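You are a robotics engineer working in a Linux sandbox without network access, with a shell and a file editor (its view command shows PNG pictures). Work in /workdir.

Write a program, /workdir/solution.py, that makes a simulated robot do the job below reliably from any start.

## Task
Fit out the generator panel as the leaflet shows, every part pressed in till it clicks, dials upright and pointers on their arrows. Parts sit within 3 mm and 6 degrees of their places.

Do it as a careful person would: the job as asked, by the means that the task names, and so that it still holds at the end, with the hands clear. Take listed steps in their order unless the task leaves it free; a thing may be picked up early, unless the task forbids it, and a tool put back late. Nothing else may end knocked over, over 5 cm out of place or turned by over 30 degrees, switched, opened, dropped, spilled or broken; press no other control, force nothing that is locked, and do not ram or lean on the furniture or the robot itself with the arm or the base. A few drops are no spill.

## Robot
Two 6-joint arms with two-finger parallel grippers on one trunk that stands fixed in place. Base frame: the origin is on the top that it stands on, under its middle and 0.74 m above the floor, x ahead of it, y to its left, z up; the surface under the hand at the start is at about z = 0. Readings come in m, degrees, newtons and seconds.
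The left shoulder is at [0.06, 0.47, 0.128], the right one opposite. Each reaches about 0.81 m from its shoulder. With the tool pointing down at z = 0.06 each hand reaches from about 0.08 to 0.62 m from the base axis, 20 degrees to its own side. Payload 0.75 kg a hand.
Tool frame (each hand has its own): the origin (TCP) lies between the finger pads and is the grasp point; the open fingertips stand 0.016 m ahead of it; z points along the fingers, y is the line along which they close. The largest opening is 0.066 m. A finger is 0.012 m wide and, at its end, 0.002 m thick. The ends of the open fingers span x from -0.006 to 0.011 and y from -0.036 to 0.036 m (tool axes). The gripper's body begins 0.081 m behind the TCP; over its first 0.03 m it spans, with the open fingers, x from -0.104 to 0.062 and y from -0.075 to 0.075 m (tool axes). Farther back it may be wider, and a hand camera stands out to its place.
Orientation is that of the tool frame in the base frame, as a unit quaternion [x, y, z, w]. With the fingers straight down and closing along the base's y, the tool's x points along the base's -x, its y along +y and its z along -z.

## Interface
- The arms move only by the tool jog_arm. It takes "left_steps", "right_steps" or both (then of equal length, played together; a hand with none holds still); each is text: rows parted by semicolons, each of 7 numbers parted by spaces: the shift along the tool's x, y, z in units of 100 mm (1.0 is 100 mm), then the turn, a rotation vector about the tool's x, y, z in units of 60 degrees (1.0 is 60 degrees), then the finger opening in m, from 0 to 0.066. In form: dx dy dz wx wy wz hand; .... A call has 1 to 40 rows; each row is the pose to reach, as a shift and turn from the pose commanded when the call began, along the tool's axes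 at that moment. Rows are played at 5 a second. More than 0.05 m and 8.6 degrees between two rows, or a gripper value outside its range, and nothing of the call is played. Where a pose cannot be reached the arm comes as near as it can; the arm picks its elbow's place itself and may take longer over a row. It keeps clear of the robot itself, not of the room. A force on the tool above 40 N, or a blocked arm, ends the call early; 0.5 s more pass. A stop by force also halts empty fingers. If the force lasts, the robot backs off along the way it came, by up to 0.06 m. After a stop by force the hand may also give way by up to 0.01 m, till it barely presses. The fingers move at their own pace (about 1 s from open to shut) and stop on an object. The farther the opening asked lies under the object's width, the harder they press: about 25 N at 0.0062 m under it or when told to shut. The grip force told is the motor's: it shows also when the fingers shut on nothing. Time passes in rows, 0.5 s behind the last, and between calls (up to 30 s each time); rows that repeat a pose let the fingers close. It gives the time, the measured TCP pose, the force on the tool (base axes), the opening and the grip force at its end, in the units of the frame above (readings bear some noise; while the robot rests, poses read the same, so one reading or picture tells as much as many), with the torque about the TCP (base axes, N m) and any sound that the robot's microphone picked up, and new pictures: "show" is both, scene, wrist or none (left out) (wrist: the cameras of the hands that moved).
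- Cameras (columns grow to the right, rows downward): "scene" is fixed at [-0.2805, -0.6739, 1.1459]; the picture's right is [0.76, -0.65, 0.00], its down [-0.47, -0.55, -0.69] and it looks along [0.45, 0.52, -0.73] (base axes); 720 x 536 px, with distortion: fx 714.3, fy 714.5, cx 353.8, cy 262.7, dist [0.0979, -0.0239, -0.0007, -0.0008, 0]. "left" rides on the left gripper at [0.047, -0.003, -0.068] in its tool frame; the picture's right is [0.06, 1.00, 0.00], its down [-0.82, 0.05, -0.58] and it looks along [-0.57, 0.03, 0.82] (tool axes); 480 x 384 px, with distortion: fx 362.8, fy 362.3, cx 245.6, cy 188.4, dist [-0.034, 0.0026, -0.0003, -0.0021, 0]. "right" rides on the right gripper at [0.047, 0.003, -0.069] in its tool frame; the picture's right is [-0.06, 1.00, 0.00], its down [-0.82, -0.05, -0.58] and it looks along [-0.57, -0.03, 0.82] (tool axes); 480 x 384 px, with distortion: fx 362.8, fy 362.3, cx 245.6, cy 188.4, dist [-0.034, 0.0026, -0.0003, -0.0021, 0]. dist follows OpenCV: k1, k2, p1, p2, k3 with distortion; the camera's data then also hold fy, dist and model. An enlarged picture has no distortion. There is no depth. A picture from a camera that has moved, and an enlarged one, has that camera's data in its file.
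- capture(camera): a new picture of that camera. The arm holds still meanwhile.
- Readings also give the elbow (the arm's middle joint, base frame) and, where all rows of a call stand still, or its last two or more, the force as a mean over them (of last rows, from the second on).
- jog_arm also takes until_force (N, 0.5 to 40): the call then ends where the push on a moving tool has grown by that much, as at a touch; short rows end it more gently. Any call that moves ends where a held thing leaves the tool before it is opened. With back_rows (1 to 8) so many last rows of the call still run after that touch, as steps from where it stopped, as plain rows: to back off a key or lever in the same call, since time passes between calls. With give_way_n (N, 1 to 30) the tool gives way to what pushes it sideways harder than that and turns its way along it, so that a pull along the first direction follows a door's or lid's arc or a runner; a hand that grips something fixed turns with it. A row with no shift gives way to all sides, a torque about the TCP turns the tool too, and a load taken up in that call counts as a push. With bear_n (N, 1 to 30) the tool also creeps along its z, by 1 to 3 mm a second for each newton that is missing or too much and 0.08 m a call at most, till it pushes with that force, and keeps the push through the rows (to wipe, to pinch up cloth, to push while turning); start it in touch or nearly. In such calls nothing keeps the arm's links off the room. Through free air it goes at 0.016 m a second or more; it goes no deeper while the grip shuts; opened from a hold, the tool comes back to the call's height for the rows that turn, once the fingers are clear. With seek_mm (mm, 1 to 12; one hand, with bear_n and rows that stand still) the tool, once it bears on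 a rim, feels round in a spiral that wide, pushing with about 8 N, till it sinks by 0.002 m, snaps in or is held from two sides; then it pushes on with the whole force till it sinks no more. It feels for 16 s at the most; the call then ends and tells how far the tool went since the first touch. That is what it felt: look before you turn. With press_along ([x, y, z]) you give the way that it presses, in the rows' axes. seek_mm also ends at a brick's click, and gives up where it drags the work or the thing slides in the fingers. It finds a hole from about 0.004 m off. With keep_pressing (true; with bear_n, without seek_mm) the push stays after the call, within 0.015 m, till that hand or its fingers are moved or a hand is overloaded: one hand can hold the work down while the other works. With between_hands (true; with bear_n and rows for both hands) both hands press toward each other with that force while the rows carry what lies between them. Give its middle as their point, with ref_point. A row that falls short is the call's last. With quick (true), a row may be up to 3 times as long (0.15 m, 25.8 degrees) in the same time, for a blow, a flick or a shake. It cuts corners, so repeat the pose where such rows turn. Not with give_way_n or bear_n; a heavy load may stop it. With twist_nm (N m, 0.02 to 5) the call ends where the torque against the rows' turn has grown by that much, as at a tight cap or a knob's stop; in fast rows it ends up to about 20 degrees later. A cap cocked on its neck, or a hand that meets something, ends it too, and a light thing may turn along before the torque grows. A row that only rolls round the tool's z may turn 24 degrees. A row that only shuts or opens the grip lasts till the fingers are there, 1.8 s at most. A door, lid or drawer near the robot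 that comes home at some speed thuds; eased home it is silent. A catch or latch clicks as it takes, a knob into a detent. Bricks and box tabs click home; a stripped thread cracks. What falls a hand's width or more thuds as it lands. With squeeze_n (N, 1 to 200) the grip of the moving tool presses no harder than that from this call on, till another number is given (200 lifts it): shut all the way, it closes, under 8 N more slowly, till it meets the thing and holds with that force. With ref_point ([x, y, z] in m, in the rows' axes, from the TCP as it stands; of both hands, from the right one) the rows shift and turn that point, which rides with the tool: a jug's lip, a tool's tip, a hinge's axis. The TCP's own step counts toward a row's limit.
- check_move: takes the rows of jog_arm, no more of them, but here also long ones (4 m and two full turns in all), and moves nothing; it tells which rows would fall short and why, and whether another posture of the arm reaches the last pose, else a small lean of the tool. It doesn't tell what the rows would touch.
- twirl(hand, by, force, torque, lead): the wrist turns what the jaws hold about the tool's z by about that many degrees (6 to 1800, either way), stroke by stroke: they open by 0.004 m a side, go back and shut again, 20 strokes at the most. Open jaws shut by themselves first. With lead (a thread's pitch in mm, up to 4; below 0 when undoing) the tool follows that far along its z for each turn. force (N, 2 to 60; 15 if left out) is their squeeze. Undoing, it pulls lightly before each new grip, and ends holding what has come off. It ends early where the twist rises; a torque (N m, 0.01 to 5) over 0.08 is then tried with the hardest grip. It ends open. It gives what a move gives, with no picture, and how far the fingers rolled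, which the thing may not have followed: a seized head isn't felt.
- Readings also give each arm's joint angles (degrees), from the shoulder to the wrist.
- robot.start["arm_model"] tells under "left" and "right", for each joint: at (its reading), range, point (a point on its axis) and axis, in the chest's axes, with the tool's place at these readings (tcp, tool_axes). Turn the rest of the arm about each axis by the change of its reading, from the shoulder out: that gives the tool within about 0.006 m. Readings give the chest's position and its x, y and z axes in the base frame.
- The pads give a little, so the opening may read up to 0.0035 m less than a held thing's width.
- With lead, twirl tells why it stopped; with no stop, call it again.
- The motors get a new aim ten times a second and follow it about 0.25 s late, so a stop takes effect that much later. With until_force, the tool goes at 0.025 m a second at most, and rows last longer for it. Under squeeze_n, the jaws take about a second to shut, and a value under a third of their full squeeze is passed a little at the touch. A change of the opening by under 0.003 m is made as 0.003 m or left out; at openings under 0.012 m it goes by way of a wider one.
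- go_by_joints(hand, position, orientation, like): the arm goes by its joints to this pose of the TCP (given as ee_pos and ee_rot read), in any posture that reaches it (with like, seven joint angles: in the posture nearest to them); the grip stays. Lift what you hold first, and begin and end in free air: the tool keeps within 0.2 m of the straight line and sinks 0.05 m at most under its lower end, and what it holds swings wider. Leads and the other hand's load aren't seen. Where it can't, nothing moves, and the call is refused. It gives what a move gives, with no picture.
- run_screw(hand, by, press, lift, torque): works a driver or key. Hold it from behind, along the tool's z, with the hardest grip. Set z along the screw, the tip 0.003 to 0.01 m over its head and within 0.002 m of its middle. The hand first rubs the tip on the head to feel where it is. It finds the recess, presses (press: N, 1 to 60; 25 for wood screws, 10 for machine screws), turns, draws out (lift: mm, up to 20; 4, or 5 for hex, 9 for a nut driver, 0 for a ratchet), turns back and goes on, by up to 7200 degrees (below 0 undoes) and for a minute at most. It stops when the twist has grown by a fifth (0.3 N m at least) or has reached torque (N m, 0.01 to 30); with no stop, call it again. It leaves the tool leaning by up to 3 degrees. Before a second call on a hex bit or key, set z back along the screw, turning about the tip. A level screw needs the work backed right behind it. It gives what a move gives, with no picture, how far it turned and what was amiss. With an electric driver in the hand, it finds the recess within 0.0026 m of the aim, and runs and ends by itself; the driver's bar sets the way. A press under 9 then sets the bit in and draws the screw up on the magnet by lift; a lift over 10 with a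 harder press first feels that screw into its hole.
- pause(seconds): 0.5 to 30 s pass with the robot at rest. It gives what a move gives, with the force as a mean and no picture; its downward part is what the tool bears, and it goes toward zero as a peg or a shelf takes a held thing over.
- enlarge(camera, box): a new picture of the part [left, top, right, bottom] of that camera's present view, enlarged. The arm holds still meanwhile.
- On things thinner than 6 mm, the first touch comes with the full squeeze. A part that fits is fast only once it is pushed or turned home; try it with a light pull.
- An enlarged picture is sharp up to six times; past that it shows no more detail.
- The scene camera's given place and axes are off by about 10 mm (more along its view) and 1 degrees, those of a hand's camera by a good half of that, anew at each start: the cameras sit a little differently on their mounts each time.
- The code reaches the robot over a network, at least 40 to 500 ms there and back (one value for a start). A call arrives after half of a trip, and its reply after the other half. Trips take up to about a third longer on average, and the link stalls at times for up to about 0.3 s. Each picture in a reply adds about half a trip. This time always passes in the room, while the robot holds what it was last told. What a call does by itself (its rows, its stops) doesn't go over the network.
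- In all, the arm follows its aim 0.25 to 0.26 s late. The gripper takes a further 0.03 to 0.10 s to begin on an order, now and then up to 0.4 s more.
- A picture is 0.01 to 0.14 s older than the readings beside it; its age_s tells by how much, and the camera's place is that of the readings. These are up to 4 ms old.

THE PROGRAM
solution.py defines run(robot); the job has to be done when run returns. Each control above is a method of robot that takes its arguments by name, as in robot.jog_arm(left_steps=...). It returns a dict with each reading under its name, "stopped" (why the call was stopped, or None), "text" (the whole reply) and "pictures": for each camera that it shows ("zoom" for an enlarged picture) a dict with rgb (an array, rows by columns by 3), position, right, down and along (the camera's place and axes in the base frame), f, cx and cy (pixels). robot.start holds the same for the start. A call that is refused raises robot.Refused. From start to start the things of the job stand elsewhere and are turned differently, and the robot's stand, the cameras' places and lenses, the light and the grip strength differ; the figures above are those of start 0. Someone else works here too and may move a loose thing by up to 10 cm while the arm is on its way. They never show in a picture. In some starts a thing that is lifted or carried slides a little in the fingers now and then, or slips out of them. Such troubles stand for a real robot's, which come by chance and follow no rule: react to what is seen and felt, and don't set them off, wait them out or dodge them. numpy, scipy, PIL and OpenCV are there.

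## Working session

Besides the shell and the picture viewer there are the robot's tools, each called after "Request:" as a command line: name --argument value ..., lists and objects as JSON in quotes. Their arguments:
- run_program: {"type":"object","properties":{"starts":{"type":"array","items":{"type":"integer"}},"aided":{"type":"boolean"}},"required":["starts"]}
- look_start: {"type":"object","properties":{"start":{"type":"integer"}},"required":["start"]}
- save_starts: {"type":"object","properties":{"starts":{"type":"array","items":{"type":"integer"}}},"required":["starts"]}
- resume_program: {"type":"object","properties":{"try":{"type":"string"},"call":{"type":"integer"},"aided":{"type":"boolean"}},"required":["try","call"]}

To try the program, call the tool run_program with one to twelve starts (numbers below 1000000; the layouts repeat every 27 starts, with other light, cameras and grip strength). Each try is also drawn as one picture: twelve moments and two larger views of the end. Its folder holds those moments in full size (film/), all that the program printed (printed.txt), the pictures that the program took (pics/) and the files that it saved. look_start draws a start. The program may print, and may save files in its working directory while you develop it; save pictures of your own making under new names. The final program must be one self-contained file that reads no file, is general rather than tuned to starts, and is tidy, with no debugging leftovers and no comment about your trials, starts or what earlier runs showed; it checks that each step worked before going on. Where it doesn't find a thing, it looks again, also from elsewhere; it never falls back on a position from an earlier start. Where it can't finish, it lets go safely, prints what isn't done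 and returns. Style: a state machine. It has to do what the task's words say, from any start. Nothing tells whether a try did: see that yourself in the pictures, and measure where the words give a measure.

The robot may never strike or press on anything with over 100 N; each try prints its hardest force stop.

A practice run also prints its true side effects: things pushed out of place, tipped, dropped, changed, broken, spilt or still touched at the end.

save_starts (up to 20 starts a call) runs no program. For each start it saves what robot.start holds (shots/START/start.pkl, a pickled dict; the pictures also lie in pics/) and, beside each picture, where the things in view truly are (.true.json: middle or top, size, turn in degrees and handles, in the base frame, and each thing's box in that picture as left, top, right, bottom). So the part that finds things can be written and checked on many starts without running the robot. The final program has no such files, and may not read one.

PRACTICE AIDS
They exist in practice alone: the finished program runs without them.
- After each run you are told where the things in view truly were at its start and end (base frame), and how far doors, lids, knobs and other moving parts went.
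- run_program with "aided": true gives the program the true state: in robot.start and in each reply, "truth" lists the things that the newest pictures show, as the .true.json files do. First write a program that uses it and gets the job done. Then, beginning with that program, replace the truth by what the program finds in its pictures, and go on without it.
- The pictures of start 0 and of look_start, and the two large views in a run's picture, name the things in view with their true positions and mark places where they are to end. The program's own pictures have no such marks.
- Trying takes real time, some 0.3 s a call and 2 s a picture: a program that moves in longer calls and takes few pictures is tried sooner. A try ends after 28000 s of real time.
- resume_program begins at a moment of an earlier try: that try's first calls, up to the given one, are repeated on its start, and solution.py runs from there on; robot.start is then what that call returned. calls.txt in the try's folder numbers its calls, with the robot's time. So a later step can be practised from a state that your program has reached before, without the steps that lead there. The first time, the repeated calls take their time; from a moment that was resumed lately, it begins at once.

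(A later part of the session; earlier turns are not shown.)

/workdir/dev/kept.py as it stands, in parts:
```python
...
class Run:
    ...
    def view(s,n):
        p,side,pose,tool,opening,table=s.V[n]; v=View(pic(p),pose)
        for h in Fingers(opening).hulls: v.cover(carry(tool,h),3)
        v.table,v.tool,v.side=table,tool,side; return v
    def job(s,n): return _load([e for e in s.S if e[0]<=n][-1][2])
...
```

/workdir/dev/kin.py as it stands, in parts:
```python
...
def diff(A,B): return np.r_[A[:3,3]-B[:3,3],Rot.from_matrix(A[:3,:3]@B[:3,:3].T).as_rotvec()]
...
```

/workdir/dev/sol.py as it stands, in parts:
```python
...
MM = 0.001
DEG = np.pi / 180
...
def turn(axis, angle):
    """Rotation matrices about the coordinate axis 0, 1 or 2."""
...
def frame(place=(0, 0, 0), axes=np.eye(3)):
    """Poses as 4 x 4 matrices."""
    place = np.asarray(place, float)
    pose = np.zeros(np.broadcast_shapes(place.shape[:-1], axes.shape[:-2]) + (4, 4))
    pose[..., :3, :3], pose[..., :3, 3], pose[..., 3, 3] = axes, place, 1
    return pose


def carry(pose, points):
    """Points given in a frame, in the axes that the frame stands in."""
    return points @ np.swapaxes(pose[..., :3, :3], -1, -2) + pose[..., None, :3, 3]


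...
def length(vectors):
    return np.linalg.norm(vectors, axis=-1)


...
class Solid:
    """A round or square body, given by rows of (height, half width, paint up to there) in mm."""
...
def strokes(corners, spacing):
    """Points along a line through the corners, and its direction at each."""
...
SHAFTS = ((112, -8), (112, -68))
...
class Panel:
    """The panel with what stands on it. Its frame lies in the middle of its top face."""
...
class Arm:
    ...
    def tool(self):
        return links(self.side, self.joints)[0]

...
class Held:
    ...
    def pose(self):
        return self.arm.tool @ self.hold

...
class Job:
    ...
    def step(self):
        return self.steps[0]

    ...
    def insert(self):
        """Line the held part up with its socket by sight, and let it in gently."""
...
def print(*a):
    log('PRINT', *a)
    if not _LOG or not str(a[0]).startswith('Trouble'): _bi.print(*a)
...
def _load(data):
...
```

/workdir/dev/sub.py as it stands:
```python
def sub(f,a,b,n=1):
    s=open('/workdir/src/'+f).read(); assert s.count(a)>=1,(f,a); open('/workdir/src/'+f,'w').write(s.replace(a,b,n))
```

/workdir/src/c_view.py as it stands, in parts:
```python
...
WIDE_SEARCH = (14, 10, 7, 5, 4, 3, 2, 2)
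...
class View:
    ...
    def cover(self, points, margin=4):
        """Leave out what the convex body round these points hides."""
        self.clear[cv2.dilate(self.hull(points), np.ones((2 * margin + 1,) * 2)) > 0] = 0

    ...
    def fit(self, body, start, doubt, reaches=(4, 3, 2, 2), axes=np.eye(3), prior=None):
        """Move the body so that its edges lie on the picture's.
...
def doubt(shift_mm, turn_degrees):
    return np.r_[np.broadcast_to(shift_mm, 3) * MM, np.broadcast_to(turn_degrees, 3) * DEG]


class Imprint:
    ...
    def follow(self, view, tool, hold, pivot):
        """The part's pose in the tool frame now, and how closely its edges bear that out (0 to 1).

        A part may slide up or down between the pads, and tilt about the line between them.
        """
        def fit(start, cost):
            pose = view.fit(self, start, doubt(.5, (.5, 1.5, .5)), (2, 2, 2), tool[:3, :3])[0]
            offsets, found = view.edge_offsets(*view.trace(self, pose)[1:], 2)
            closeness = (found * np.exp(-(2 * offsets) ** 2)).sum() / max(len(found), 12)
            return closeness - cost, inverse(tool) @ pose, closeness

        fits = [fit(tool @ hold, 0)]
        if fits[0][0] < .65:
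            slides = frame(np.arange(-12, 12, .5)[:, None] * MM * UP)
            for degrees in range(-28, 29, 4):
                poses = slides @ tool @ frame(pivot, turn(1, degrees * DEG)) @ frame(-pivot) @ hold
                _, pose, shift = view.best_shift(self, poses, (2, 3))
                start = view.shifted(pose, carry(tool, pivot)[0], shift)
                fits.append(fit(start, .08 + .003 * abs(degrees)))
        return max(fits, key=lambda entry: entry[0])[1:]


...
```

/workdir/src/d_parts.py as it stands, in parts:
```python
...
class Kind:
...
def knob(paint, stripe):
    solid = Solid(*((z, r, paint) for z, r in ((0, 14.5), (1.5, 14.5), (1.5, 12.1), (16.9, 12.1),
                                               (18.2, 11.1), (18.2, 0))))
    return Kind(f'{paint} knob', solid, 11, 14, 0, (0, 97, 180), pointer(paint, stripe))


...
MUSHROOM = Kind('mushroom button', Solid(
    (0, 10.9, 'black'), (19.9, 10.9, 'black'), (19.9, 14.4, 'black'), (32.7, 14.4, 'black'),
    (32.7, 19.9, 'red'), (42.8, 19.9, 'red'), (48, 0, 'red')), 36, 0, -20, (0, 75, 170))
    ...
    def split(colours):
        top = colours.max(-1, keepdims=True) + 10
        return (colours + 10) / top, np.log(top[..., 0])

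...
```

View /workdir/v/m.jpg

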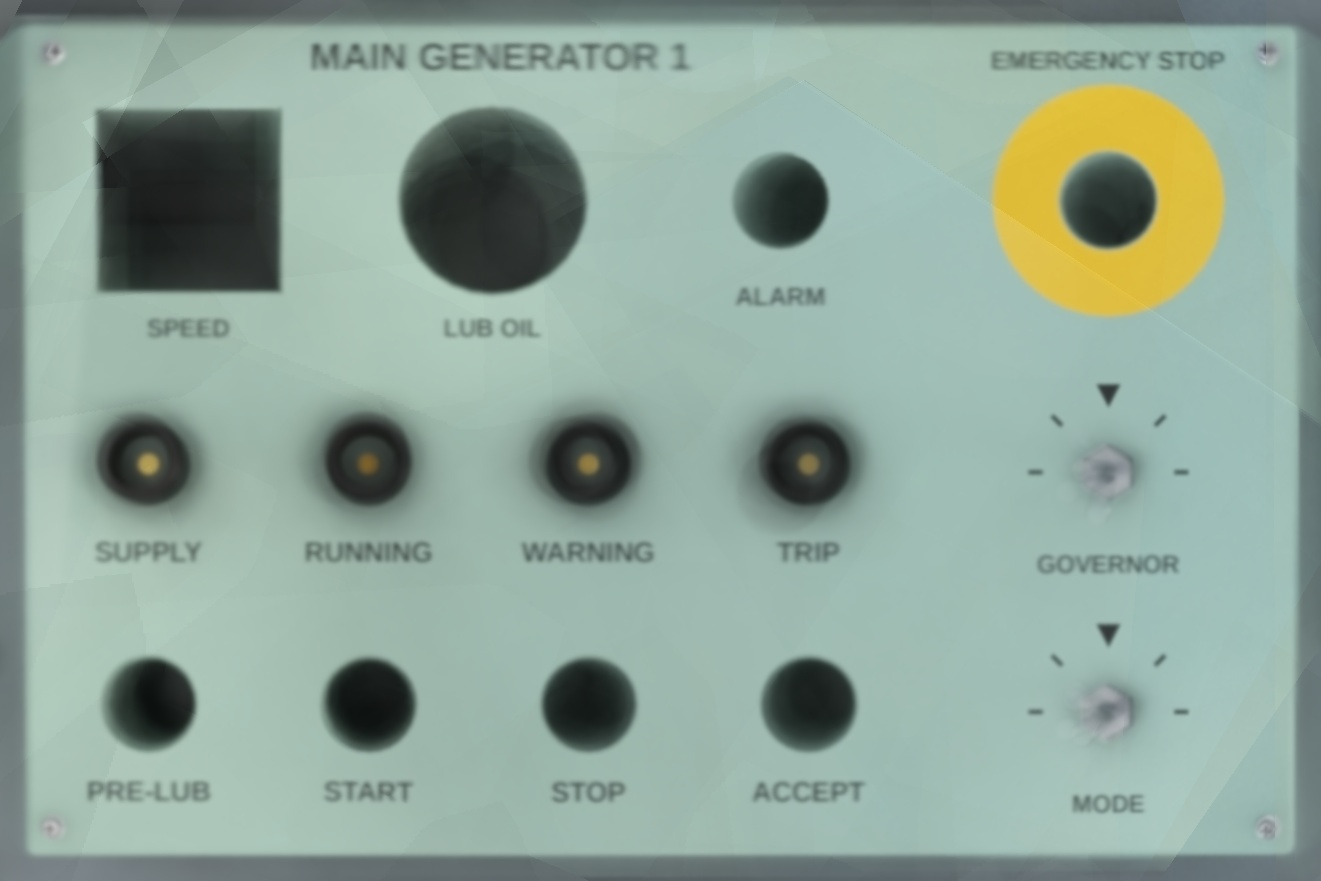

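```bash
cd /workdir; python3 - <<'E'
import sys; sys.path.insert(0,'dev')
from sub import sub
sub('d_parts.py',"solid, 11, 14, 0, (0, 97, 180)","solid, 11, 15, 1.8, (0, 97, 180)")
sub('c_view.py',"fits.append(fit(start, .08 + .003 * abs(degrees)))","slide = abs(pose[2, 3] - poses[len(poses) // 2, 2, 3]) / MM\n                fits.append(fit(start, .08 + .003 * abs(degrees) + .008 * slide))")
E
python3 dev/build.py "dict()"; cd dev; cat > t_jit2.py <<'E'
from kept import *; from sol import _load
import collections
def variant(panel,name):
    lines=[Panel().flat]
    if 'd' in name: lines.append(strokes(panel.corners,7*MM))
    if 't' in name:
        tick=np.array([(-.5,16.5,0),(.5,16.5,0),(.5,20,0),(-.5,20,0),(-.5,16.5,0)])*MM
        lines+=[strokes(tick@turn(2,a*DEG)+(x*MM,y*MM,0),2*MM) for x,y in SHAFTS for a in(-90,-45,45,90)]
    if 's' in name:
        p,t=Solid((0,3,'hole')).rims
        lines+=[(p+(x*.152,y*.097,0),t) for x in(-1,1) for y in(-1,1)]
    panel.flat=tuple(map(np.vstack,zip(*lines)))
    panel.standing=[(s,frame((0,0,.0018))@p if abs(s.height-.0182)<1e-5 else p) for s,p in panel.standing]
V=['','p','d','dt','dts','dp','dtp']; J=collections.defaultdict(list)
for run in sorted(glob.glob('/workdir/runs/031_start*')):
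    R=Run(run); S=R.S; H={m:p for m,tag,name,p in R.K if tag=='hold'}
    for i,(n,st,data) in enumerate(S[:-1]):
        if st!='insert': continue
        ns=[m for m,tag,name,p in R.K if tag=='panel' and n<m<=S[i+1][0]][:4]; job=_load(data); kind=job.step.kind
        if not kind.name.endswith(('knob','button')) or kind is MUSHROOM: continue
        views=[]
        for m in ns:
            v=R.view(m); v.cover(carry(H.get(m,v.tool@job.held.hold),kind.solid.rims[0]),3); views.append(v)
        for name in V:
            panel=_load(data).bench.panel; variant(panel,name); seen=panel.pose; out=[]; sh=[]
            for k,v in enumerate(views):
                seen,_,s=v.fit(panel,seen,doubt(.7,.2),WIDE_SEARCH[2:]) if k and 'p' in name else v.fit(panel,seen,doubt(2,.5),WIDE_SEARCH)
                out.append(carry(seen,job.step.seat[:3,3])[0]); sh.append(s)
            d=np.diff(out,axis=0)*1e3; J[kind.name.split()[-1],name].append((length(d[0,:2]),abs(d[0,2]),length(d[1:,:2]).max() if len(d)>1 else 0,min(sh)))
for k,v in sorted(J.items()):
    A=np.array(v); print('%-20s'%(k,),A.mean(0).round(2),A.max(0).round(1),A[:,3].min().round(2))
E
python3 t_jit2.py
```

```text
2269 lines
('button', '')       [0.51 0.46 0.66 0.74] [1.3 1.5 3.4 0.8] 0.61
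('button', 'd')      [0.58 0.44 0.63 0.72] [2.2 1.8 2.7 0.8] 0.59
('button', 'dp')     [0.39 0.29 0.4  0.72] [1.8 1.1 1.6 0.8] 0.52
('button', 'dt')     [0.57 0.43 0.63 0.72] [2.2 1.8 2.7 0.8] 0.59
('button', 'dtp')    [0.37 0.26 0.42 0.73] [1.8 1.1 1.6 0.8] 0.52
('button', 'dts')    [0.57 0.44 0.62 0.72] [2.1 1.8 2.7 0.8] 0.59
('button', 'p')      [0.34 0.28 0.37 0.74] [1.3 0.8 0.9 0.9] 0.52
('knob', '')         [0.42 0.3  0.46 0.76] [0.9 1.  1.8 0.9] 0.58
('knob', 'd')        [0.38 0.36 0.43 0.76] [1.1 1.  2.1 0.9] 0.58
('knob', 'dp')       [0.32 0.31 0.36 0.76] [0.8 0.8 1.3 0.9] 0.56
('knob', 'dt')       [0.26 0.32 0.27 0.78] [0.7 1.4 0.5 0.9] 0.53
('knob', 'dtp')      [0.26 0.29 0.27 0.78] [0.6 1.  0.4 0.9] 0.57
('knob', 'dts')      [0.25 0.31 0.26 0.78] [0.7 1.4 0.4 0.9] 0.52
('knob', 'p')        [0.36 0.28 0.35 0.74] [0.7 0.9 1.1 0.9] 0.57
```

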